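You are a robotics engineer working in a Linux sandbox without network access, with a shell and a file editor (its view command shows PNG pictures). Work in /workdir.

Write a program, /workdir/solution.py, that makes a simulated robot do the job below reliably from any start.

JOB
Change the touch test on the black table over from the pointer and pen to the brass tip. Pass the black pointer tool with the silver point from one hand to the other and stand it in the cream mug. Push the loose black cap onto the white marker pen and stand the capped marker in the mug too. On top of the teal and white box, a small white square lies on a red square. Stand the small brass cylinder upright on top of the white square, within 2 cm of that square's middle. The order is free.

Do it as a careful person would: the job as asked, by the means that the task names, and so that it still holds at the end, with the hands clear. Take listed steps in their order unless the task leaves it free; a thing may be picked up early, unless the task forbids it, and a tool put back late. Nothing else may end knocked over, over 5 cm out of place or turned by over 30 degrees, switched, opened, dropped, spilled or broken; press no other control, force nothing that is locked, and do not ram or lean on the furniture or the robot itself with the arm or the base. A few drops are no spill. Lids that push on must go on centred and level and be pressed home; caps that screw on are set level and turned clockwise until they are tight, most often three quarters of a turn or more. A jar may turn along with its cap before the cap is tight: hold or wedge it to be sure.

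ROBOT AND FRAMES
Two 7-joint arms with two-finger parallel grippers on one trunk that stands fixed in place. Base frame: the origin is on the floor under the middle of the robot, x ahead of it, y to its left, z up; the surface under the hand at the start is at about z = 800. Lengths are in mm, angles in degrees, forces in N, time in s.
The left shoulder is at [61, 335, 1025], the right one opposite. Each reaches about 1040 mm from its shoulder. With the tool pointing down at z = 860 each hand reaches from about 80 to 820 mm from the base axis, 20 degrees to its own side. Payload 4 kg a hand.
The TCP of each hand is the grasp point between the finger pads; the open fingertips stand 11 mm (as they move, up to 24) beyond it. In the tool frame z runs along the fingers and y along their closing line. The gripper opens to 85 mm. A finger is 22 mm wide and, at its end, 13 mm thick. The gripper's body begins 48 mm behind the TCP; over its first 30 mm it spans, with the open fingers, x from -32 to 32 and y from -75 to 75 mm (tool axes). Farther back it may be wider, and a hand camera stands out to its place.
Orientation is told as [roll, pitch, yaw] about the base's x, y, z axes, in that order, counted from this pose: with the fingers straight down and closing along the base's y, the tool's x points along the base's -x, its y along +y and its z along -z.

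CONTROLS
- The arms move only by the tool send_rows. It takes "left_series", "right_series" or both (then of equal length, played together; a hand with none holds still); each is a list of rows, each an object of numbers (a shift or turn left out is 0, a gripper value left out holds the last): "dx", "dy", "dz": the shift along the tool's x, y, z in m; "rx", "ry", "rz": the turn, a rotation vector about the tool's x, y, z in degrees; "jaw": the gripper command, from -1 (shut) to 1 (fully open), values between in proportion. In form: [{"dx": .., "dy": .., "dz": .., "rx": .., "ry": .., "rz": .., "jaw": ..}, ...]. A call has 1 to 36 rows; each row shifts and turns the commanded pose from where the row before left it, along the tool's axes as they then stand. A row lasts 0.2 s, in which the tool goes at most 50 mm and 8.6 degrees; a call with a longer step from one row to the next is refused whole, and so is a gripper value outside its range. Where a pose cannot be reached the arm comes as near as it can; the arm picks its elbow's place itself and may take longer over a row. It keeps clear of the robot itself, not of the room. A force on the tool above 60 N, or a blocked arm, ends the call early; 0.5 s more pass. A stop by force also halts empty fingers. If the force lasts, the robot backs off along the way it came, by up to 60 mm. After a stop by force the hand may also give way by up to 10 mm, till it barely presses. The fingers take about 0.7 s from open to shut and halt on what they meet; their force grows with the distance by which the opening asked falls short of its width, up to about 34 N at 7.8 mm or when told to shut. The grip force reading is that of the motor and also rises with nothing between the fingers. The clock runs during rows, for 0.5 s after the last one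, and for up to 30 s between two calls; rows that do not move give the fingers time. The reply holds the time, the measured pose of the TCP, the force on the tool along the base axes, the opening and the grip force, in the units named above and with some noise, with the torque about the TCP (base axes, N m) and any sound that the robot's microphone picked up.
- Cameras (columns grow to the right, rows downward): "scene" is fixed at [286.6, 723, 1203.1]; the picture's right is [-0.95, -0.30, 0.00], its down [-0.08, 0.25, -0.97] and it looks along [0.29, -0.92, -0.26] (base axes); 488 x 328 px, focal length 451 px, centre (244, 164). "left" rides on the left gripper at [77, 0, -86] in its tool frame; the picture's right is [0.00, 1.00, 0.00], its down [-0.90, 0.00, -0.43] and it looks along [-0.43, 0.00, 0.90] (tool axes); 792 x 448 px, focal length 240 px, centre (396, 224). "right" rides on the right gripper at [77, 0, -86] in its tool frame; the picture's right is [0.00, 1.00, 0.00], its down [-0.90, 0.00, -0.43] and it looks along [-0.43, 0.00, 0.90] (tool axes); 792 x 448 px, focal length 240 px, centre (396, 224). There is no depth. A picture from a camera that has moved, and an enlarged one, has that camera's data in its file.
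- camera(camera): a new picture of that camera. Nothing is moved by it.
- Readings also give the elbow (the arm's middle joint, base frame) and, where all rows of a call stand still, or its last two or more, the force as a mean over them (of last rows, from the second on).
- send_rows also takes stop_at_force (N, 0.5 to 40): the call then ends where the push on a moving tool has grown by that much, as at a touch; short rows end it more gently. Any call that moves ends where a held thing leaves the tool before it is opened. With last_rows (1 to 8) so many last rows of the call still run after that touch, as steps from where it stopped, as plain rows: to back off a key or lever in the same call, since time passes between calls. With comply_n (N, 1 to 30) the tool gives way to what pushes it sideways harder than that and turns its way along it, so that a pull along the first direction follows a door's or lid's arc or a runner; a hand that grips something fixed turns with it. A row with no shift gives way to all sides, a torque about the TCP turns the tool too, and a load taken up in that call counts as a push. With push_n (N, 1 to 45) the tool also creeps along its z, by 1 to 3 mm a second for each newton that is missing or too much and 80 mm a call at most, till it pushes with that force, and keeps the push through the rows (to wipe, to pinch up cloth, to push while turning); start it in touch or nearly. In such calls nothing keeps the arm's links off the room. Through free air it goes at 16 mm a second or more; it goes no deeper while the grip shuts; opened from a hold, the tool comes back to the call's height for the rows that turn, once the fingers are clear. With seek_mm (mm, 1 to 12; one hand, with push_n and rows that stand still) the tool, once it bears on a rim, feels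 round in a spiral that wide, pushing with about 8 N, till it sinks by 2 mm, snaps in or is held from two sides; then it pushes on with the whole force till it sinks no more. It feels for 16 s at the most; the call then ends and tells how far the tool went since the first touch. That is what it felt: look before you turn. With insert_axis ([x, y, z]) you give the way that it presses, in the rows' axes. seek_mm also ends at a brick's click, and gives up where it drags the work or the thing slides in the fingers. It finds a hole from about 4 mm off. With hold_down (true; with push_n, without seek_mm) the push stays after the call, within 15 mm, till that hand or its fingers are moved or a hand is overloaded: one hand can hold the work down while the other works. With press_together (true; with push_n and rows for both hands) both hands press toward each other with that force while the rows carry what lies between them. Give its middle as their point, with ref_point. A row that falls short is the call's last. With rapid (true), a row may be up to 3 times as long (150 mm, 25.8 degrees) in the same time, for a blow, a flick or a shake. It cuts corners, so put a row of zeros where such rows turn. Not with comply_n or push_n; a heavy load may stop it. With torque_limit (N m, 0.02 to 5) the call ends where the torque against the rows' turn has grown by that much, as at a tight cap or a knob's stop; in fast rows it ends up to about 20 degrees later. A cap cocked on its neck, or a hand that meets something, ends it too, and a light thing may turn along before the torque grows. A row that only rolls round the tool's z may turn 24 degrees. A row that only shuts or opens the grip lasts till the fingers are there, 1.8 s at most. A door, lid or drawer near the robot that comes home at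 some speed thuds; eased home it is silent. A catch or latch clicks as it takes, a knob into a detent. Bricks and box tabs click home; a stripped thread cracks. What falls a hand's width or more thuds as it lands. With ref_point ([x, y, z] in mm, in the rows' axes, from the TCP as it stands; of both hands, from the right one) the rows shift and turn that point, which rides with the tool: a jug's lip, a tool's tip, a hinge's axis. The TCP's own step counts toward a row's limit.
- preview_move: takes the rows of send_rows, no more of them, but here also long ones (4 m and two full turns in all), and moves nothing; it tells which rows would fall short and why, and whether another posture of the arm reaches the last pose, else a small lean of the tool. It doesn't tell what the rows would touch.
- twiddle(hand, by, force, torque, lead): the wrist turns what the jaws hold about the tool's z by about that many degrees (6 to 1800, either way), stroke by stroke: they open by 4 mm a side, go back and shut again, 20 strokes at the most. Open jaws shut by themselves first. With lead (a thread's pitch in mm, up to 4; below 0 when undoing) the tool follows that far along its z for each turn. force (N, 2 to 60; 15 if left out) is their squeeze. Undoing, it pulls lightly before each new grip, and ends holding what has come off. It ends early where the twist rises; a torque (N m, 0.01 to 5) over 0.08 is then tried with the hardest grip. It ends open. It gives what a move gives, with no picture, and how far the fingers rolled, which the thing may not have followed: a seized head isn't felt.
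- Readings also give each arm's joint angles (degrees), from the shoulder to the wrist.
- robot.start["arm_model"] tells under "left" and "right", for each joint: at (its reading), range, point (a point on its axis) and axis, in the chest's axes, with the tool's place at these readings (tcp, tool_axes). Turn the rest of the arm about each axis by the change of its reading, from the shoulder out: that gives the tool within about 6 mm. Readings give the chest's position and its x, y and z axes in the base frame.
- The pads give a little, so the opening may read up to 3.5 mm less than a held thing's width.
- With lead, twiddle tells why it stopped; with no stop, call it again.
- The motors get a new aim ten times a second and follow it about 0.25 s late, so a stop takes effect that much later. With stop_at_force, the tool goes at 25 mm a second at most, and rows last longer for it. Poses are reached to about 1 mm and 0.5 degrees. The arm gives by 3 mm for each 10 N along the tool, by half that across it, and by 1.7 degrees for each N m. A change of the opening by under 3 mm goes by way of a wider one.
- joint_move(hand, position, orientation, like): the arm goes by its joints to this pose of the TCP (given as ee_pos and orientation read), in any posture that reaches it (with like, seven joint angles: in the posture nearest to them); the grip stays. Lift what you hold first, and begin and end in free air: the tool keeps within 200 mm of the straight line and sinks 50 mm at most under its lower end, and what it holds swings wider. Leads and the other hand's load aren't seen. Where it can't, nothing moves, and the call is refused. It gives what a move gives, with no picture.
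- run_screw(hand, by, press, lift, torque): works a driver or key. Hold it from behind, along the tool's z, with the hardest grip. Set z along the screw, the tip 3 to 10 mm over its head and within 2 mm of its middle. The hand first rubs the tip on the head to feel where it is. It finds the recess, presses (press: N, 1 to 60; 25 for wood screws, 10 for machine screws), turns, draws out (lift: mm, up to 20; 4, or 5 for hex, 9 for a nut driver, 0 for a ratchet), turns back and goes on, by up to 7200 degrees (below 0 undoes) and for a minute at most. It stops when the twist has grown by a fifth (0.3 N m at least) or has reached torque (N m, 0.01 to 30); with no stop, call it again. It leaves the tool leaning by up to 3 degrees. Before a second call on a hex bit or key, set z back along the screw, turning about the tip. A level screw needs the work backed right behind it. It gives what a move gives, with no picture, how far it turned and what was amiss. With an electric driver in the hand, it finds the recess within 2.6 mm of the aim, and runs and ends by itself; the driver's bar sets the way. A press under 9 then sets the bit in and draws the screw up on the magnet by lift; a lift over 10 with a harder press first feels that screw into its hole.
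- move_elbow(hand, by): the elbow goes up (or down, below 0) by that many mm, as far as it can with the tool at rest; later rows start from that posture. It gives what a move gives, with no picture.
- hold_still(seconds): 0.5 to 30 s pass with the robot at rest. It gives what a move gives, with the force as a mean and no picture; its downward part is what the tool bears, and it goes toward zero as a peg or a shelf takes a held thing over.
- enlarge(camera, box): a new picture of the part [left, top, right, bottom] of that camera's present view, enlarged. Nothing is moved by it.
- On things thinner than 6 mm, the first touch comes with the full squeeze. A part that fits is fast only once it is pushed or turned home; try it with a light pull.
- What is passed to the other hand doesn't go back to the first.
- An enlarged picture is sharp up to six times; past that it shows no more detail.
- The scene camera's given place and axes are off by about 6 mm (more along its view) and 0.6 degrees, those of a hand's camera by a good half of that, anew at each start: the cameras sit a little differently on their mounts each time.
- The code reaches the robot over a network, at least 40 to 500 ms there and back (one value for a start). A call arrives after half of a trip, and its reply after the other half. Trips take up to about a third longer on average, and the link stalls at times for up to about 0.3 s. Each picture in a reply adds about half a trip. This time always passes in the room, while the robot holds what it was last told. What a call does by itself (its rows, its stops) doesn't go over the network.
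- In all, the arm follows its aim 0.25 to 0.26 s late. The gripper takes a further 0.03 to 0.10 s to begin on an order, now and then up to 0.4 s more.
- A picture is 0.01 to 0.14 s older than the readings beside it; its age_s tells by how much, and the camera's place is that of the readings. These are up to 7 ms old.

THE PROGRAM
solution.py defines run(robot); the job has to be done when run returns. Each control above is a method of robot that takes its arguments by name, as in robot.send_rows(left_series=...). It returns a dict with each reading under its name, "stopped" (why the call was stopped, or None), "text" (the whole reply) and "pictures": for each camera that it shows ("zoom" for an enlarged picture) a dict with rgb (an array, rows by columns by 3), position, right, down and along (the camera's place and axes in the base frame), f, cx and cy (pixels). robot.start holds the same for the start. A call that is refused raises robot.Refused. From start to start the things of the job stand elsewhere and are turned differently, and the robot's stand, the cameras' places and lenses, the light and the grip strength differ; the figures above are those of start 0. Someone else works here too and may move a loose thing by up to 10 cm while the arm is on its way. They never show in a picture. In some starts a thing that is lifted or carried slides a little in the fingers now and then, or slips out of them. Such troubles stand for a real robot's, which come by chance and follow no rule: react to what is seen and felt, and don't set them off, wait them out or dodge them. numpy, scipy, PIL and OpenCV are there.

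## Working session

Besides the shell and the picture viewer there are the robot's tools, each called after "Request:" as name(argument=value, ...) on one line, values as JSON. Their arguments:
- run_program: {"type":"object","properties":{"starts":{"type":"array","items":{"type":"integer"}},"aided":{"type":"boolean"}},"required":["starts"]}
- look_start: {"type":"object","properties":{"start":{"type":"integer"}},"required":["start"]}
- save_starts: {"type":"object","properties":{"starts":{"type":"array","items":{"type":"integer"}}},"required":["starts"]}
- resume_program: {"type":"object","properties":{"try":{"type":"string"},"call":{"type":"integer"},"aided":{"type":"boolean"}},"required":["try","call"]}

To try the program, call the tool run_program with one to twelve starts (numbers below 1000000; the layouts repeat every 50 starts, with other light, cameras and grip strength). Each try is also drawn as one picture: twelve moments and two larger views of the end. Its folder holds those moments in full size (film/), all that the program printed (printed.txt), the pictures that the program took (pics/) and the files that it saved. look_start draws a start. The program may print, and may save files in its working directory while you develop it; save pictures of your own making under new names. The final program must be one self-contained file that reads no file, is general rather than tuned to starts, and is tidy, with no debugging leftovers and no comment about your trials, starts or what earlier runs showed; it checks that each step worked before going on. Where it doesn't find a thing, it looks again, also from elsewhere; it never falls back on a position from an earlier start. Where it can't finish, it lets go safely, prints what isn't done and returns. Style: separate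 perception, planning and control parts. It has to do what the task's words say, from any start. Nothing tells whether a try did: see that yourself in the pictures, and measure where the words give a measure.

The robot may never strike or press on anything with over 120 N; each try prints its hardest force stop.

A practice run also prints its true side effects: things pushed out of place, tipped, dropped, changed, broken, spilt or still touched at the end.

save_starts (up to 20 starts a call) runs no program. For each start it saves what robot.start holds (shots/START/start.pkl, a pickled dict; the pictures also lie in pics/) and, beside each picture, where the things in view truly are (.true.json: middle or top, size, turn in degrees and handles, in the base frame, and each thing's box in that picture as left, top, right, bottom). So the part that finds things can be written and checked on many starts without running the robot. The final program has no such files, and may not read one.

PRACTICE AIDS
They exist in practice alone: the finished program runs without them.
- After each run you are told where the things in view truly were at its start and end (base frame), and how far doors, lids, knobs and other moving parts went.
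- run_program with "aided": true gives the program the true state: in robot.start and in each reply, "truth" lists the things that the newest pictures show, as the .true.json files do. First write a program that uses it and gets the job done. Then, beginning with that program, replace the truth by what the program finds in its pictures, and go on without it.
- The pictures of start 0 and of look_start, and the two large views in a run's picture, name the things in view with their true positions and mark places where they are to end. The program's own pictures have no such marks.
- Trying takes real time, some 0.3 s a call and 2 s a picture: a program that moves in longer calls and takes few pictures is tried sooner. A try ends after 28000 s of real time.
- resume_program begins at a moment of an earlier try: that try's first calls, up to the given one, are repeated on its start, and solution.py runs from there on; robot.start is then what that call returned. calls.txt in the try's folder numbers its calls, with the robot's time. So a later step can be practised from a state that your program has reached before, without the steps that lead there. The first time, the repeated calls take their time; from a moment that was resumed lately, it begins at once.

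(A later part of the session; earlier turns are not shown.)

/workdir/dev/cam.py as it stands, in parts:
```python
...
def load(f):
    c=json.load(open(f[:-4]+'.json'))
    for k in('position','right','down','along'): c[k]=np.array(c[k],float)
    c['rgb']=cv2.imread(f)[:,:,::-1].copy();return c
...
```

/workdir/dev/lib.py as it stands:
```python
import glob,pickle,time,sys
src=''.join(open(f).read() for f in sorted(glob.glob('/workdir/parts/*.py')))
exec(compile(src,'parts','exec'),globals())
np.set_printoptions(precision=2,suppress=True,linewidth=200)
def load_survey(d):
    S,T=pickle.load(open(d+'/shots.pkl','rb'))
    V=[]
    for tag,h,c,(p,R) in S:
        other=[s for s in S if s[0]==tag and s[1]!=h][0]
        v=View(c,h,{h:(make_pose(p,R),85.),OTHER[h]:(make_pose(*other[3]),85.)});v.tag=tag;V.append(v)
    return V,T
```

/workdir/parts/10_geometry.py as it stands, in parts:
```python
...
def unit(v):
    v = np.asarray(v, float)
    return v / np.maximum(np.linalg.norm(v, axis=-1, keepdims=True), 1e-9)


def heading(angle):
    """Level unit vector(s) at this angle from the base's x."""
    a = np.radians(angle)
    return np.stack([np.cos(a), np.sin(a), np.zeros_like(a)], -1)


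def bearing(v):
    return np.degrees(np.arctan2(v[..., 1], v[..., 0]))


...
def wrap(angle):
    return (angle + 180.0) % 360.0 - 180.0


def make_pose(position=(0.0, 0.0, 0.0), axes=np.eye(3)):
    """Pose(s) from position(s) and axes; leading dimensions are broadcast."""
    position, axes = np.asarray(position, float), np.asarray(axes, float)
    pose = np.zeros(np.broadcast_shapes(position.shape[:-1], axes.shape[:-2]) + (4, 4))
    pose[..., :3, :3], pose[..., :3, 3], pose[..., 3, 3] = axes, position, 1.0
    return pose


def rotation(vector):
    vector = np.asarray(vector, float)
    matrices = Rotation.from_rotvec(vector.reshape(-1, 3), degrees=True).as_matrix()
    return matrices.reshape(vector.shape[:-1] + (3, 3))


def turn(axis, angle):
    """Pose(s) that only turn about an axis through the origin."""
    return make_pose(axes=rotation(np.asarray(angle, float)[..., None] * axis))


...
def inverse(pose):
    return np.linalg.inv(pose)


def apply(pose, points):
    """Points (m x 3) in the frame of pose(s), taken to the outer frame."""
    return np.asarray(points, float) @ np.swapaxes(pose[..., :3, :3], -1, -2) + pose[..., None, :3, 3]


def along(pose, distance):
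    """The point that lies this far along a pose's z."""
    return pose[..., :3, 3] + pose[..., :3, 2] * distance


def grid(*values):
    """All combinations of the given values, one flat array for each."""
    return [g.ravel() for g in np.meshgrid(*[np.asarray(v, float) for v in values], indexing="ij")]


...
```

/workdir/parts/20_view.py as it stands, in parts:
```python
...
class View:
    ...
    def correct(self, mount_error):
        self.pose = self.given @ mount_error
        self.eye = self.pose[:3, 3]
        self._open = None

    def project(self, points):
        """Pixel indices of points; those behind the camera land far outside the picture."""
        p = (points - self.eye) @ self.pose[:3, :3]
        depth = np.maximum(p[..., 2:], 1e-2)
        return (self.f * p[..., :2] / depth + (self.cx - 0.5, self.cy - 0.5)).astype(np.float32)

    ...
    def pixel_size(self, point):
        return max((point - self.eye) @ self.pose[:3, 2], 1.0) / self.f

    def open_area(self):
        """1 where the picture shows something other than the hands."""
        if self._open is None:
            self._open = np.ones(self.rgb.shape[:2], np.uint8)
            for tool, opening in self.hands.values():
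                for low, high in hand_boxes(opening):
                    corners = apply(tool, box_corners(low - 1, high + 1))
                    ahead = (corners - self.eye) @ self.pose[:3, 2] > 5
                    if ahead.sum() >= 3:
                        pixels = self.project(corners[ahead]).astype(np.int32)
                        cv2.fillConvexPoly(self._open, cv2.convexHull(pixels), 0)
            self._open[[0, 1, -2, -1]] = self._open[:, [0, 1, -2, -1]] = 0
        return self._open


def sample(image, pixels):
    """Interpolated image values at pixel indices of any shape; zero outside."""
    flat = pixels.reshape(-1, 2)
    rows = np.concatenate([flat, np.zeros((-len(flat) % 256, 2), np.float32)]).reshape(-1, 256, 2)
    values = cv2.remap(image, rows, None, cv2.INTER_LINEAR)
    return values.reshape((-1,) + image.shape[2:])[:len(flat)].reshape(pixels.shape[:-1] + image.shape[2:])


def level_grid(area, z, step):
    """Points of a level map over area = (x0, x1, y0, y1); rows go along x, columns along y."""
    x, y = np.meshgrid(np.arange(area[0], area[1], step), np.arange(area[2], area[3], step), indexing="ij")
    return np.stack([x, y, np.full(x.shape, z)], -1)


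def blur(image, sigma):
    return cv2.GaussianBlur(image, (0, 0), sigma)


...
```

View /workdir/dev/m1.png

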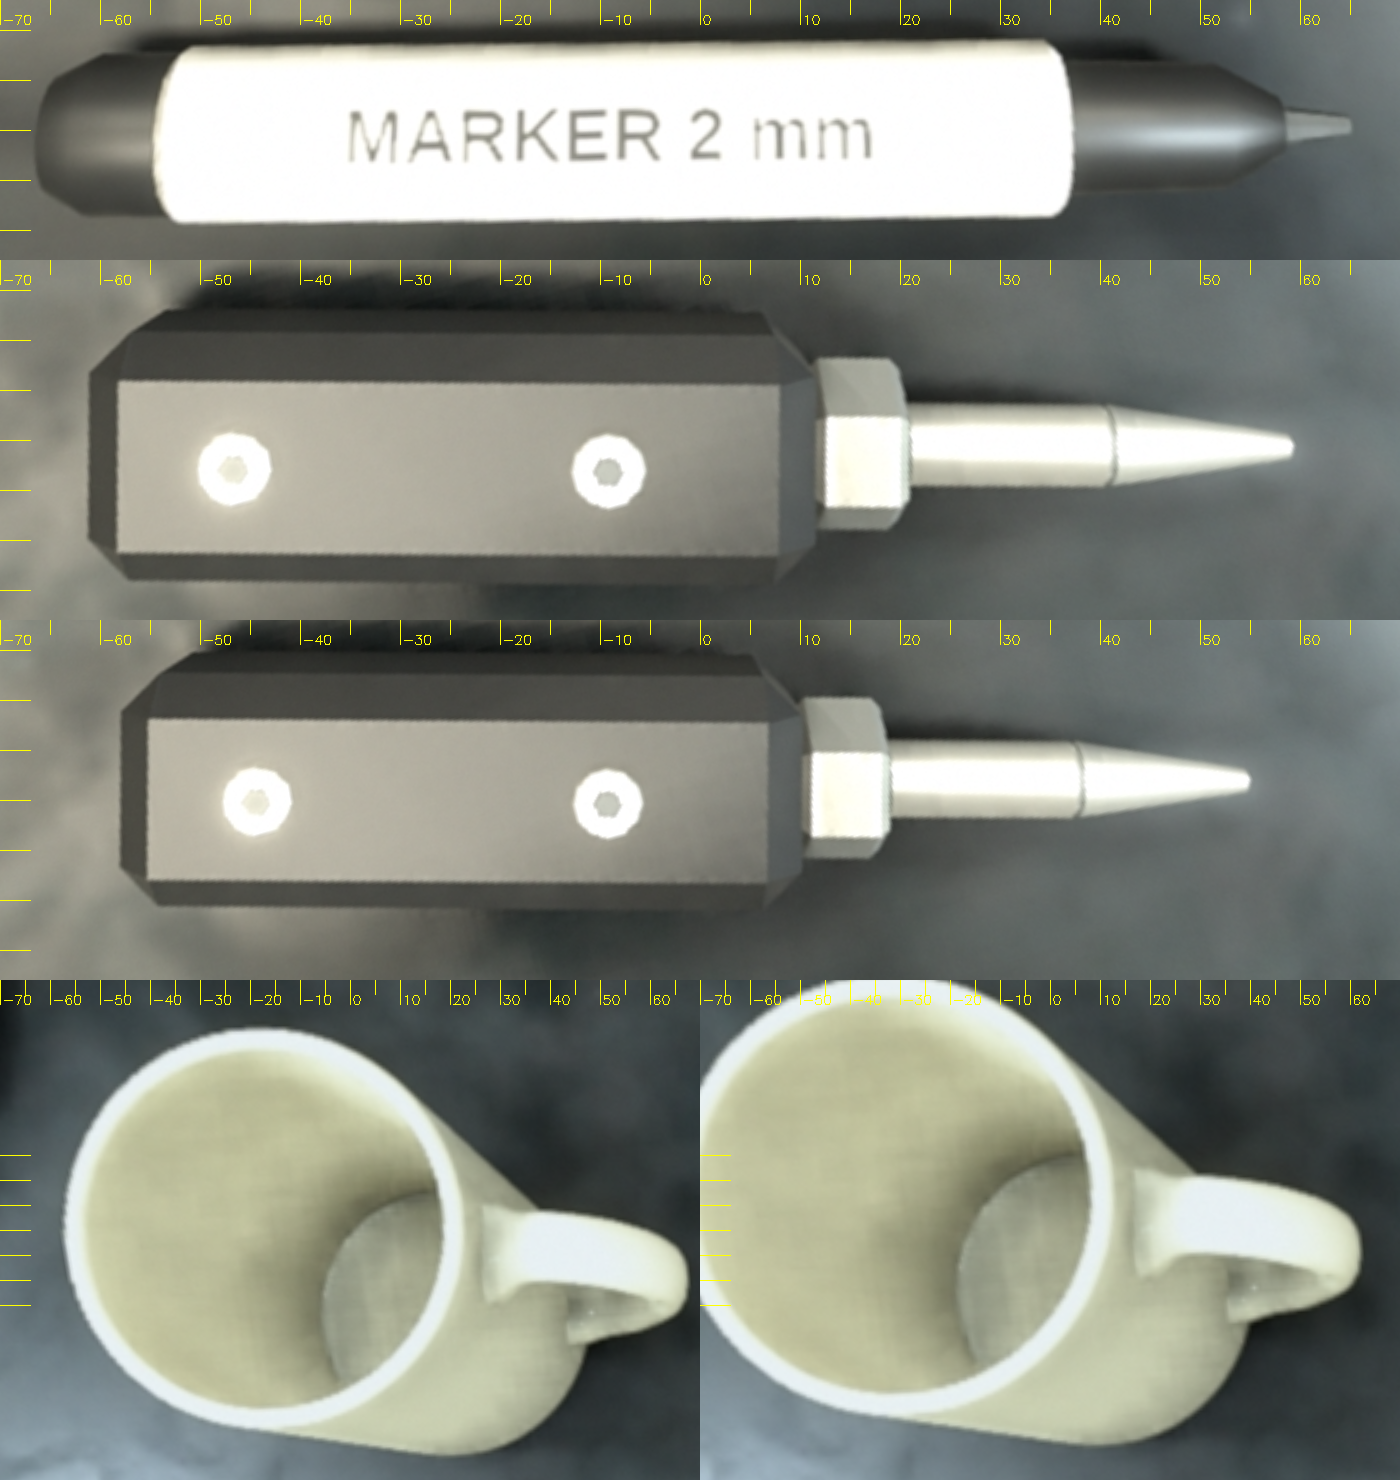

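```bash
cd /workdir; cat > parts/22_shapes.py <<'E'
# --- what the things look like ---------------------------------------------------------

def ring(z, radius, facing, weight=1.0, count=16):
    """Outline samples (point, tangent, two face normals, weight) of a rim about the z axis."""
    radial = heading(np.arange(count) * 360.0 / count)
    return [(radius * n + z * Z, np.cross(Z, n), n, facing * Z, weight) for n in radial]


def edge(start, end, normals, count, weight=1.0):
    """Outline samples of the straight edge between two faces."""
    start, end = np.array(start, float), np.array(end, float)
    return [(start + (end - start) * (k + 0.5) / count, unit(end - start), *normals, weight) for k in range(count)]


def lid(half_x, half_y, count):
    """Outline samples of a rectangular top face at z = 0."""
    corners = [(half_x, half_y, 0), (-half_x, half_y, 0), (-half_x, -half_y, 0), (half_x, -half_y, 0)]
    return [s for a, b in zip(corners, corners[1:] + corners[:1]) for s in edge(a, b, (Z, Z), count)]


def flanks(z0, r0, z1, r1, count, weight=1.0):
    """Samples (z, radius, slope, side, weight) of the two flanks of a cylinder or cone."""
    return [(z0 + (z1 - z0) * t, r0 + (r1 - r0) * t, (r1 - r0) / (z1 - z0), side, weight)
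            for t in (np.arange(count) + 0.5) / count for side in (-1, 1)]


def on_axis(tint, *distances):
    return [(tint, (0, 0, z)) for z in distances]


def pointer_body():
    """Edges of the pointer's chamfered body and of the screws in its face."""
    section = np.array([(11, 8, 0), (7, 12, 0), (-7, 12, 0), (-11, 8, 0),
                        (-11, -8, 0), (-7, -12, 0), (7, -12, 0), (11, -8, 0)], float)
    normals = unit(np.cross(np.roll(section, -1, 0) - section, Z))
    samples = []
    for k, corner in enumerate(section):
        following, normal = section[(k + 1) % 8], normals[k]
        samples += edge(corner + 3 * Z, corner + 66 * Z, (normals[k - 1], normal), 6, 0.7)
        samples += edge(0.75 * corner, 0.75 * following, (normal - Z, -Z), 2)
        samples += edge(corner + 3 * Z, following + 3 * Z, (normal - Z, normal), 2, 0.5)
        samples += edge(corner + 66 * Z, following + 66 * Z, (normal + Z, normal), 2, 0.5)
    face = turn(Y, 90)[:3, :3]
    for z in (14.5, 49.5):
        samples += [(face @ p + (11, 0, z), face @ t, X, X, w) for p, t, _, _, w in ring(0, 3.4, 1, 0.7, 6)]
    return samples


def ramp(value, zero, one):
    return np.clip((value - zero) / (one - zero), 0.0, 1.0)


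TINTS = {
    "dark": lambda r, g, b: ramp(g, 190, 130) * ramp((r - b) / (r + b + 40), 0.25, 0.15),
    "white": lambda r, g, b: ramp(np.minimum(g, b + 40), 90, 150),
    "steel": lambda r, g, b: ramp(np.minimum(g, b + 20), 60, 120),
    "brass": lambda r, g, b: ramp((np.minimum(r, 1.2 * g) - b) / (r + b + 30), 0.08, 0.22),
    "red": lambda r, g, b: ramp(r - np.maximum(g, b), 8, 30),
}


class Shape:
    """A thing's outline and colours in its own frame; z runs from its back end to its front end."""

    def __init__(self, name, length, radius, edges, limbs=(), tints=(), rests=(), solids=None):
        self.name, self.length, self.radius, self.rests = name, length, radius, rests
        self.points, self.tangents, self.normal_a, self.normal_b, self.weights = map(np.array, zip(*edges))
        self.limbs = np.array(limbs, float).reshape(-1, 5)
        self.tints = {name: np.array([p for t, p in tints if t == name], float) for name in sorted({t for t, _ in tints})}
        self.solids = solids or [(0.0, length, radius)]

    def middle(self, pose):
        return along(pose, self.length / 2)

    def outline(self, eyes):
        """Points, tangents and weights of the outline as seen from each eye (own frame)."""
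        n = len(eyes)
        seen = [eyes @ normal.T > np.sum(normal * self.points, -1) for normal in (self.normal_a, self.normal_b)]
        z, radius, slope, side, weight = self.limbs.T
        cosine = (radius + slope * (eyes[:, 2:] - z)) / (np.hypot(eyes[:, :1], eyes[:, 1:2]) + 1e-6)
        radial = heading(bearing(eyes)[:, None] + side * np.degrees(np.arccos(np.clip(cosine, -1, 1))))
        points = np.concatenate([np.tile(self.points, (n, 1, 1)), radial * radius[:, None] + z[:, None] * Z], 1)
        tangents = np.concatenate([np.tile(self.tangents, (n, 1, 1)), radial * slope[:, None] + Z], 1)
        weights = np.concatenate([(seen[0] | seen[1]) * self.weights, (np.abs(cosine) < 1) * weight], 1)
        return points, tangents, weights


@dataclass
class Rest:
    """A way to rest: the pose over the origin of the support, and how its look repeats with yaw."""
    pose: np.ndarray
    level: float
    period: float


def lying(length, radius, period=360):
    return Rest(make_pose((-length / 2, 0, radius), turn(Y, 90)[:3, :3] @ turn(Z, 180)[:3, :3]), radius, period)


def standing(length):
    return Rest(make_pose((0, 0, length), WORKING_AXES), length, 0)


def flat(height, period):
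    return Rest(make_pose((0, 0, height)), height, period)


BARREL_END = 100.0
BARREL_EDGES = ring(0, 5.5, -1, 0.5) + ring(12.5, 8.3, 0) + ring(BARREL_END, 8.3, 0)
BARREL_LIMBS = flanks(4, 7.8, 12, 7.8, 2) + flanks(13, 8.5, 99, 8.5, 10)
BARREL_TINTS = on_axis("white", 22, 28, 34, 56, 78, 84, 90) + on_axis("dark", 3, 110)

POINTER = Shape("pointer", 118.0, 12.0, pointer_body() + ring(78.5, 7.5, 0, 0.5, 12),
                flanks(70, 8, 78, 8, 2) + flanks(80, 4, 99.5, 4, 4, 1.5) + flanks(99.5, 4, 118, 0.9, 4, 1.5),
                on_axis("dark", 4, 26, 32, 38, 60) + on_axis("steel", 76, 88, 94, 100, 106),
                [lying(118, 11)], [(0, 70, 12.5), (70, 79, 8), (79, 118, 4)])
MARKER = Shape("marker", 129.0, 8.5, BARREL_EDGES + ring(122, 3, 1, 0.5, 8),
               BARREL_LIMBS + flanks(102, 6.3, 115.5, 6.3, 4, 1.5) + flanks(115.5, 6.3, 122, 3, 2, 1.5)
               + flanks(122, 1.7, 129, 0.8, 2), BARREL_TINTS, [lying(129, 8.5)], [(0, 100, 8.5), (100, 129, 6)])
CAPPED = Shape("capped marker", 142.0, 9.0, BARREL_EDGES + ring(142, 9, 1),
               BARREL_LIMBS + flanks(102, 9.1, 141, 9.1, 7, 1.5), BARREL_TINTS + on_axis("dark", 130),
               [lying(142, 8.8)])
CAP = Shape("cap", 42.0, 9.1, ring(0, 9.0, -1, 1.0, 24) + ring(42, 9.1, 1, 0.7, 24), flanks(1, 9.1, 42, 9.1, 7),
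            on_axis("dark", 2, 14, 28, 40), [standing(42), lying(42, 9.1, 180)])
BRASS = Shape("brass cylinder", 40.0, 12.5, ring(0, 12.3, -1, 1.0, 24) + ring(40, 12.3, 1, 0.7, 24),
              flanks(1, 12.5, 39, 12.5, 6), on_axis("brass", 1, 8, 16, 24, 32), [standing(40), lying(40, 12.5, 180)])
MUG = Shape("mug", 95.0, 39.5, ring(0, 39.5, -1, 1.0, 36) + ring(0, 35.7, -1, 0.5, 36), flanks(5, 39.5, 85, 39, 6),
            [("white", 37.5 * n) for n in heading(np.arange(0, 360, 30))], [standing(95)])
BOX = Shape("box", 0.0, 200.0, lid(111, 165, 16),
            tints=[("white", (x, y, 0)) for x in (-100, 0, 100) for y in (-150, -75, 75, 150)], rests=[flat(80, 180)])
RED_SQUARE = Shape("red square", 0.0, 28.0, lid(19.5, 19.5, 8),
                   tints=[("red", (x, y, 0)) for x in (-16.5, 16.5) for y in (-16.5, -8, 8, 16.5)]
                   + [("red", (x, y, 0)) for x in (-8, 8) for y in (-16.5, 16.5)], rests=[flat(12, 90)])
WHITE_SQUARE = Shape("white square", 0.0, 18.0, lid(12.3, 12.3, 8),
                     tints=[("white", (x, y, 0)) for x in (-9, 0, 9) for y in (-9, 0, 9)], rests=[flat(5, 90)])


E
cat > parts/24_fit.py <<'E'
# --- fitting shapes to pictures --------------------------------------------------------

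def edge_field(rgb):
    """Edge direction (as cosine and sine of twice its angle) times a saturating strength."""
    image = blur(np.sqrt(rgb.astype(np.float32) + 15), 0.8)
    grey = image.mean(-1, keepdims=True)
    image = np.concatenate([grey, 0.35 * (image - grey)], -1)
    gx, gy = cv2.Sobel(image, cv2.CV_32F, 1, 0) / 8, cv2.Sobel(image, cv2.CV_32F, 0, 1) / 8
    xx, yy, xy = (gx * gx).sum(-1), (gy * gy).sum(-1), (gx * gy).sum(-1)
    strength = np.sqrt(xx + yy) + 1e-6
    floor = 0.7 * blur(strength, 4.0) + 1.2 * np.median(strength)
    return np.stack([xx - yy, 2 * xy], -1) / (strength * (strength + floor))[..., None]


def doubled(du, dv):
    """Cosine and sine of twice the angle of the normal to the direction (du, dv)."""
    return np.stack([dv * dv - du * du, -2 * du * dv], -1) / (du * du + dv * dv + 1e-12)[..., None]


def tint_of(name, rgb):
    return TINTS[name](*np.moveaxis(rgb.astype(np.float32), -1, 0))


def view_score(shape, poses, view, grain, masked):
    """How well one view shows the shape at each pose (0 to 1), and the share of it in sight."""
    points, tangents, weights = shape.outline(apply(inverse(poses), [view.eye])[:, 0])
    points = apply(poses, points)
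    pixels = view.project(points)
    steps = view.project(points + 0.5 * tangents @ np.swapaxes(poses[:, :3, :3], 1, 2)) - pixels
    level = int(np.clip(np.round(np.log2(grain / view.pixel_size(points[0, 0]))), 0, 4))
    fits = np.sum(sample(view.edges(level), pixels / 2 ** level) * doubled(steps[..., 0], steps[..., 1]), -1)
    area = view.open_area() if masked else np.ones(view.rgb.shape[:2], np.uint8)
    shown = weights * sample(area, pixels)
    total = weights.sum(-1) + 1e-6
    score = np.sum(shown * fits, -1) / np.maximum(shown.sum(-1), 0.6 * total)
    for name, spots in shape.tints.items():
        pixels = view.project(apply(poses, spots))
        clear = sample(area, pixels).astype(np.float32)
        match = (np.sum(clear * tint_of(name, sample(view.rgb, pixels)), -1) + 0.1) / (clear.sum(-1) + 0.1)
        score = score * (0.3 + 0.7 * match)
    return score, shown.sum(-1) / total


def score_poses(shape, poses, views, grain, holder=None):
    """Joint score of poses; with a holder they are meant in that hand's tool frame."""
    scores = []
    for view in views:
        placed = view.hands[holder][0] @ poses if holder else poses
        scores.append(view_score(shape, placed, view, grain, masked=holder is None)[0])
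    best_first = np.sort(scores, 0)[::-1]
    return best_first[:max(2, (len(views) + 1) // 2)].mean(0)


def fit_in_plane(shape, pose, views, plane, reach, spin, finest, holder=None):
    """The best pose near the given one that is shifted in a plane and turned about its normal."""
    local = inverse(plane) @ pose
    centres = np.zeros((1, 3))
    step, count = reach / 3, 3
    while True:
        span = np.arange(-count, count + 1.0)
        offsets = np.stack(grid(span * step, span * step, span * spin * step / reach if spin else [0]), -1)
        trials = (centres[:, None] + offsets).reshape(-1, 3)
        poses = plane @ make_pose(trials * (1, 1, 0), rotation(trials[:, 2:] * Z)) @ local
        scores = score_poses(shape, poses, views, max(0.6 * step, finest), holder)
        order = np.argsort(-scores)
        if step <= finest:
            return poses[order[0]], float(scores[order[0]])
        centres, step, count = trials[order[:4]], step / 2, 1


def views_of(point, views, most=6):
    """The views that show a point best."""
    showing = [view for view in views if sample(view.open_area(), view.project(point[None]))[0]]
    return sorted(showing, key=lambda view: view.pixel_size(point))[:most]


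def fit_resting(shape, pose, views, reach=6.0, finest=0.5):
    """Refine the pose of a thing that rests on a level support."""
    middle = shape.middle(pose)
    views = views_of(middle, views) or views_of(along(pose, shape.length), views)
    if not views:
        return pose, 0.0
    is_round = shape.length > 0 and abs(pose[2, 2]) > 0.9
    spin = 0.0 if is_round else np.degrees(reach / max(shape.length / 2, shape.radius))
    return fit_in_plane(shape, pose, views, make_pose(middle), reach, spin, finest)


def propose(shape, rest, views, area, support, count, step=2.0):
    """Likely poses of a resting thing, by matching its top view to level maps of the views."""
    margin = max(shape.length / 2 if rest.period else 0, shape.radius) + 3 * step
    half = int(margin / step)
    points = level_grid(np.add(area, np.array([-1, 1, -1, 1]) * half * step), support + rest.level, step)
    maps, cover = 0.0, 0.0
    for view in views:
        shrink = int(np.clip(np.log2(step / view.pixel_size(points.mean((0, 1)))), 0, 2))
        pixels = view.project(points)
        rgb = sample(blur(view.rgb, 0.5 * 2 ** shrink), pixels)
        seen = cv2.erode(sample(view.open_area(), pixels), np.ones((3, 3), np.uint8)).astype(np.float32)[..., None]
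        maps = maps + seen * np.dstack([edge_field(rgb)] + [tint_of(name, rgb) for name in shape.tints])
        cover = cover + seen
    maps = maps / (cover + 0.5)

    def respond(channel, spots, weights):
        kernel = np.zeros((2 * half + 1, 2 * half + 1), np.float32)
        np.add.at(kernel, tuple(np.round(spots[:, :2] / step).astype(int).T + half), weights)
        return cv2.filter2D(maps[..., channel], -1, blur(kernel, 0.6))[half:-half, half:-half]

    spots, tangents, weights = (a[0] for a in shape.outline(apply(inverse(rest.pose), [1000 * Z])))
    yaws = np.arange(0, rest.period, np.degrees(3 * step / margin)) if rest.period else [0.0]
    responses = []
    for yaw in yaws:
        pose = turn(Z, yaw) @ rest.pose
        direction = tangents @ pose[:3, :3].T
        wanted = doubled(direction[:, 1], direction[:, 0]) * (weights / weights.sum())[:, None]
        response = sum(respond(k, apply(pose, spots), wanted[:, k]) for k in (0, 1))
        for k, tinted in enumerate(shape.tints.values()):
            response = response * (0.1 + respond(2 + k, apply(pose, tinted), 1 / len(tinted)))
        responses.append(response)
    best, best_yaw = np.max(responses, 0), np.argmax(responses, 0)
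    poses = []
    for _ in range(count):
        i, j = np.unravel_index(best.argmax(), best.shape)
        place = points[i + half, j + half] - rest.level * Z
        poses.append(make_pose(place) @ turn(Z, yaws[best_yaw[i, j]]) @ rest.pose)
        cv2.circle(best, (int(j), int(i)), int(12 / step), -1.0, -1)
    return poses


def reversed_pose(shape, pose):
    """The same place with the two ends exchanged."""
    return pose @ make_pose(shape.length * Z) @ turn(X, 180)


def search(shape, views, area, support=TABLE_Z, rests=None, count=6):
    """Candidates (pose, score) for a resting thing within an area, the best first."""
    found = []
    for rest in rests or shape.rests:
        for pose in propose(shape, rest, views, area, support, count):
            found.append(fit_resting(shape, pose, views, finest=1.0))
    return sorted(found, key=lambda candidate: -candidate[1])


def handle_bearing(mug, views):
    """The direction in which the mug's handle stands out."""
    bearings = np.arange(0, 360, 5.0)
    arch = [(52, 78), (62, 75), (69, 66), (72, 52), (66, 36)]
    foot = along(mug, MUG.length)
    points = np.stack([foot + r * heading(bearings) + z * Z for r, z in arch], 1)
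    votes, cover = 0.0, 1.0
    for view in views:
        pixels = view.project(points)
        seen = sample(view.open_area(), pixels)
        votes = votes + np.sum(seen * (1 - tint_of("white", sample(view.rgb, pixels))), -1)
        cover = cover + seen.sum(-1)
    darkness = (votes + 0.5) / cover
    return bearings[np.argmin(darkness + 0.5 * (np.roll(darkness, 1) + np.roll(darkness, -1)))]


E
python3 - <<'E'
s=open('/workdir/parts/20_view.py').read()
s=s.replace('''    def open_area(self):''','''    def edges(self, level):
        """The edge field of the picture after halving it this many times."""
        if level not in self._edges:
            image = self.rgb
            for _ in range(level):
                image = cv2.pyrDown(image)
            self._edges[level] = edge_field(image)
        return self._edges[level]

    def open_area(self):''')
open('/workdir/parts/20_view.py','w').write(s)
E
cat >> dev/lib.py <<'E'
NAMES={'pointer':'black pointer tool','marker':'white marker pen','cap':'black marker cap','brass cylinder':'brass test cylinder','mug':'mug','box':'teal and white box','red square':'red test square','white square':'white square'}
def true_xy(shape,T):
    t=T[NAMES[shape.name]];c=np.array(t['centre'],float)
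    if shape is MUG:c=c-17.8*heading(t['yaw'])
    return c[:2],t['yaw']+(90 if shape is MARKER else 0)
def draw(view,shape,pose,im=None,col=(0,255,0),k=1):
    if im is None: im=cv2.resize(view.rgb[:,:,::-1],None,fx=k,fy=k)
    p,t,w=shape.outline(apply(inverse(pose[None]),[view.eye])[:,0])
    for q in view.project(apply(pose,p[0][w[0]>0])):
        if abs(q).max()<1e4: cv2.circle(im,tuple(np.round((q+.5)*k-.5).astype(int).tolist()),1,col,-1)
    return im
E
cat > dev/t_det.py <<'E'
from lib import *
cal=pickle.load(open('/workdir/dev/cal.pkl','rb'))
tags=sys.argv[1].split(',')
for d in sorted(glob.glob('/workdir/runs/006_*')):
    V,T=load_survey(d)
    for v in V:v.correct(cal[d][v.hand])
    V=[v for v in V if v.tag in tags];out=d[-7:]+' ';t0=time.time()
    for sh,sup,area in((POINTER,800,(300,1000,-450,250)),(MARKER,800,(300,1000,-450,250)),(CAP,800,(300,1000,-450,250)),(BRASS,800,(300,1000,-450,250)),(MUG,800,(300,1000,-450,250)),(RED_SQUARE,880,(500,850,50,450))):
        f=search(sh,V,area,sup,sh.rests[:1])
        xy,yaw=true_xy(sh,T)
        err=[np.linalg.norm(sh.middle(p)[:2]-xy) for p,s in f]
        bad=[s for (p,s),e in zip(f,err) if e>25]
        out+=f'| {sh.name[:3]} {err[0]:.1f} {f[0][1]:.2f}/{max(bad+[0]):.2f} '
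        if sh in(POINTER,MARKER):out+=f'{wrap(bearing(f[0][0][:3,2])-yaw):.0f} '
        if sh is MUG:out+=f'{wrap(handle_bearing(f[0][0],V)-yaw):.0f} '
    print(out,round(time.time()-t0))
E
cd dev; python3 t_det.py start,near,far & python3 t_det.py start,near,far,nearz,farz > o2.txt; wait; echo; cat o2.txt
```

```text
_start0 | poi 1.0 0.45/0.23 1 | mar 2.0 0.42/0.24 1 | cap 0.0 0.56/0.23 | bra 1.0 0.58/0.14 | mug 0.7 0.60/0.12 3 | red 2.0 0.49/0.24  35
_start1 | poi 1.0 0.49/0.24 0 | mar 1.0 0.47/0.14 1 | cap 0.0 0.56/0.21 | bra 1.0 0.67/0.10 | mug 1.3 0.59/0.12 3 | red 2.2 0.52/0.26  32
start11 | poi 0.0 0.47/0.20 0 | mar 1.0 0.43/0.17 1 | cap 1.0 0.56/0.24 | bra 0.0 0.51/0.12 | mug 0.5 0.63/0.12 3 | red 1.0 0.48/0.19  30
start13 | poi 1.0 0.37/0.26 0 | mar 1.0 0.46/0.22 1 | cap 1.0 0.54/0.37 | bra 1.0 0.60/0.15 | mug 0.8 0.63/0.09 1 | red 1.4 0.50/0.17  29
start15 | poi 1.0 0.50/0.23 -1 | mar 1.0 0.42/0.23 2 | cap 1.0 0.56/0.24 | bra 0.0 0.67/0.13 | mug 0.3 0.65/0.19 0 | red 0.0 0.47/0.18  31
start17 | poi 0.0 0.51/0.24 -0 | mar 1.4 0.41/0.22 -0 | cap 1.4 0.55/0.22 | bra 1.0 0.59/0.12 | mug 0.4 0.64/0.09 2 | red 2.2 0.50/0.16  30
start19 | poi 0.0 0.54/0.21 0 | mar 1.0 0.40/0.24 3 | cap 1.0 0.56/0.20 | bra 0.0 0.63/0.13 | mug 0.5 0.59/0.13 -2 | red 0.0 0.47/0.20  30
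start23 | poi 0.0 0.47/0.21 0 | mar 1.0 0.45/0.22 1 | cap 1.0 0.54/0.23 | bra 1.0 0.66/0.13 | mug 1.1 0.63/0.12 0 | red 1.4 0.55/0.18  30
start29 | poi 0.0 0.53/0.23 -0 | mar 1.0 0.43/0.23 1 | cap 1.0 0.58/0.25 | bra 0.0 0.66/0.15 | mug 0.3 0.65/0.11 1 | red 0.0 0.51/0.25  30
_start3 | poi 0.0 0.39/0.27 -0 | mar 3.2 0.40/0.24 -0 | cap 1.4 0.54/0.27 | bra 1.0 0.67/0.12 | mug 0.9 0.63/0.14 -3 | red 2.0 0.55/0.21  30
_start5 | poi 1.0 0.48/0.22 -0 | mar 1.4 0.41/0.22 -1 | cap 1.0 0.53/0.31 | bra 1.0 0.67/0.18 | mug 1.3 0.60/0.09 -1 | red 0.0 0.39/0.28  30
_start7 | poi 1.4 0.46/0.21 1 | mar 1.4 0.43/0.22 1 | cap 1.4 0.58/0.27 | bra 1.4 0.50/0.16 | mug 0.7 0.60/0.14 1 | red 1.0 0.54/0.23  30

_start0 | poi 1.0 0.47/0.29 1 | mar 0.0 0.46/0.20 -1 | cap 0.0 0.56/0.28 | bra 1.0 0.64/0.17 | mug 0.7 0.60/0.19 3 | red 2.0 0.49/0.24  36
_start1 | poi 1.0 0.51/0.24 -1 | mar 1.0 0.50/0.14 1 | cap 0.0 0.55/0.27 | bra 1.0 0.67/0.13 | mug 1.3 0.59/0.16 3 | red 2.2 0.52/0.26  33
start11 | poi 0.0 0.49/0.25 0 | mar 1.0 0.48/0.19 1 | cap 1.0 0.56/0.37 | bra 0.0 0.55/0.15 | mug 0.5 0.62/0.19 3 | red 1.0 0.48/0.19  31
start13 | poi 2.2 0.44/0.26 -0 | mar 1.0 0.49/0.25 1 | cap 1.0 0.53/0.39 | bra 0.0 0.63/0.16 | mug 0.8 0.63/0.16 1 | red 1.4 0.50/0.17  30
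start15 | poi 1.0 0.52/0.23 -1 | mar 0.0 0.43/0.22 1 | cap 1.0 0.57/0.23 | bra 0.0 0.68/0.13 | mug 0.3 0.65/0.20 0 | red 0.0 0.47/0.18  32
start17 | poi 0.0 0.57/0.24 -0 | mar 1.0 0.41/0.22 1 | cap 1.4 0.55/0.40 | bra 1.0 0.60/0.20 | mug 0.9 0.66/0.17 2 | red 2.2 0.50/0.16  31
start19 | poi 0.0 0.54/0.21 0 | mar 1.4 0.43/0.24 1 | cap 1.0 0.57/0.32 | bra 0.0 0.64/0.13 | mug 0.5 0.60/0.18 -2 | red 0.0 0.47/0.20  31
start23 | poi 0.0 0.49/0.27 0 | mar 1.4 0.47/0.24 1 | cap 1.0 0.54/0.34 | bra 1.0 0.66/0.16 | mug 1.1 0.63/0.18 0 | red 1.4 0.55/0.18  31
start29 | poi 0.0 0.51/0.22 -0 | mar 0.0 0.44/0.24 1 | cap 1.0 0.59/0.21 | bra 1.0 0.65/0.15 | mug 0.3 0.64/0.18 1 | red 0.0 0.51/0.25  32
_start3 | poi 1.4 0.47/0.27 -0 | mar 2.2 0.42/0.24 1 | cap 1.4 0.55/0.26 | bra 1.0 0.67/0.18 | mug 0.9 0.64/0.19 -3 | red 2.0 0.55/0.21  32
_start5 | poi 1.0 0.52/0.22 -0 | mar 2.2 0.42/0.20 2 | cap 1.4 0.53/0.23 | bra 1.0 0.67/0.22 | mug 1.3 0.61/0.16 -1 | red 0.0 0.39/0.28  31
_start7 | poi 1.0 0.49/0.21 -0 | mar 1.4 0.45/0.22 1 | cap 1.4 0.59/0.35 | bra 1.4 0.45/0.16 | mug 0.9 0.62/0.18 1 | red 1.0 0.49/0.23  31
```

```bash
cd /workdir; ls; ls parts dev runs; cat parts/00_head.py parts/10_geometry.py
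```

```text
dev
parts
pics
runs
shots
solution.py
start0
dev:
cal.pkl
cam.py
head.py
lib.py
m1.png
m2.png
mont.py
o2.txt
t_cal.py
t_det.py
t_dim.py
tab.py

parts:
00_head.py
10_geometry.py
20_view.py
22_shapes.py
24_fit.py

runs:
003_start5
004_start2
005_start10
006_start0
006_start1
006_start11
006_start13
006_start15
006_start17
006_start19
006_start23
006_start29
006_start3
006_start5
006_start7
"""Change the touch test over from pointer and pen to the brass tip.

The brass cylinder is stood on the white square, the pointer is passed from hand to hand
and stood in the mug, and the marker is capped between the two hands and stood in the mug.

The file has five parts: geometry, perception, planning, control and the job itself.
Lengths are in mm and angles in degrees; poses are 4 x 4 matrices in the base frame.
"""
import itertools
from dataclasses import dataclass

import cv2
import numpy as np
from scipy.optimize import least_squares
from scipy.spatial.transform import Rotation

# ======================================================================================
# Geometry
# ======================================================================================

HANDS = ("left", "right")
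OTHER = {"left": "right", "right": "left"}
SIDE = {"left": 1.0, "right": -1.0}
X, Y, Z = np.eye(3)
TABLE_Z = 800.0
FULL_OPENING = 85.0
READING_AXES = np.diag([-1.0, 1.0, -1.0])    # the tool's axes at orientation [0, 0, 0]
WORKING_AXES = np.diag([1.0, -1.0, -1.0])    # fingers down, camera on the far side


def unit(v):
    v = np.asarray(v, float)
    return v / np.maximum(np.linalg.norm(v, axis=-1, keepdims=True), 1e-9)


def heading(angle):
    """Level unit vector(s) at this angle from the base's x."""
    a = np.radians(angle)
    return np.stack([np.cos(a), np.sin(a), np.zeros_like(a)], -1)


def bearing(v):
    return np.degrees(np.arctan2(v[..., 1], v[..., 0]))


def angle_between(a, b):
    return np.degrees(np.arccos(np.clip(np.sum(unit(a) * unit(b), -1), -1.0, 1.0)))


def wrap(angle):
    return (angle + 180.0) % 360.0 - 180.0


def make_pose(position=(0.0, 0.0, 0.0), axes=np.eye(3)):
    """Pose(s) from position(s) and axes; leading dimensions are broadcast."""
    position, axes = np.asarray(position, float), np.asarray(axes, float)
    pose = np.zeros(np.broadcast_shapes(position.shape[:-1], axes.shape[:-2]) + (4, 4))
    pose[..., :3, :3], pose[..., :3, 3], pose[..., 3, 3] = axes, position, 1.0
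    return pose


def rotation(vector):
    vector = np.asarray(vector, float)
    matrices = Rotation.from_rotvec(vector.reshape(-1, 3), degrees=True).as_matrix()
    return matrices.reshape(vector.shape[:-1] + (3, 3))


def turn(axis, angle):
    """Pose(s) that only turn about an axis through the origin."""
    return make_pose(axes=rotation(np.asarray(angle, float)[..., None] * axis))


def shifted(pose, by):
    return make_pose(pose[..., :3, 3] + by, pose[..., :3, :3])


def inverse(pose):
    return np.linalg.inv(pose)


def apply(pose, points):
    """Points (m x 3) in the frame of pose(s), taken to the outer frame."""
    return np.asarray(points, float) @ np.swapaxes(pose[..., :3, :3], -1, -2) + pose[..., None, :3, 3]


def along(pose, distance):
    """The point that lies this far along a pose's z."""
    return pose[..., :3, 3] + pose[..., :3, 2] * distance


def grid(*values):
    """All combinations of the given values, one flat array for each."""
    return [g.ravel() for g in np.meshgrid(*[np.asarray(v, float) for v in values], indexing="ij")]


def swing(direction):
    """Rotation vector of the shortest turn from straight down to this direction."""
    return unit(np.cross(-Z, direction)) * angle_between(-Z, direction)[..., None]


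def tool_pose(position, tilt, azimuth, twist):
    """Tool leaning by tilt so that it points toward azimuth, its camera toward twist."""
    lean = rotation(np.asarray(tilt, float)[..., None] * np.cross(heading(azimuth), Z))
    return make_pose(position, lean @ rotation(np.asarray(twist, float)[..., None] * Z) @ WORKING_AXES)


def fingertip(opening):
    """How far the fingertips stand beyond the TCP; they swing on a parallel linkage."""
    return np.sqrt(57.15 ** 2 - (opening / 2 - 6.2) ** 2) - 33.15


def hand_boxes(opening):
    """The hand as boxes (lowest corner, highest corner) in its tool frame, fingers first."""
    tip, half = fingertip(opening), opening / 2
    wide = max(64.0, half + 33)
    one_side = [((-11, half, tip - 38), (11, half + 13, tip)),
                ((-15, half, tip - 56), (15, half + 30, tip - 33)),
                ((-20, min(half, 8), -100), (20, wide, tip - 54))]
    boxes = []
    for low, high in one_side:
        boxes += [(low, high), ((low[0], -high[1], low[2]), (high[0], -low[1], high[2]))]
    return np.array(boxes + [((-32, -40, -80), (32, 40, -48)), ((-42, -45, -150), (42, 45, -80))], float)


def box_corners(low, high):
    return np.array(list(itertools.product(*zip(low, high))), float)
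```

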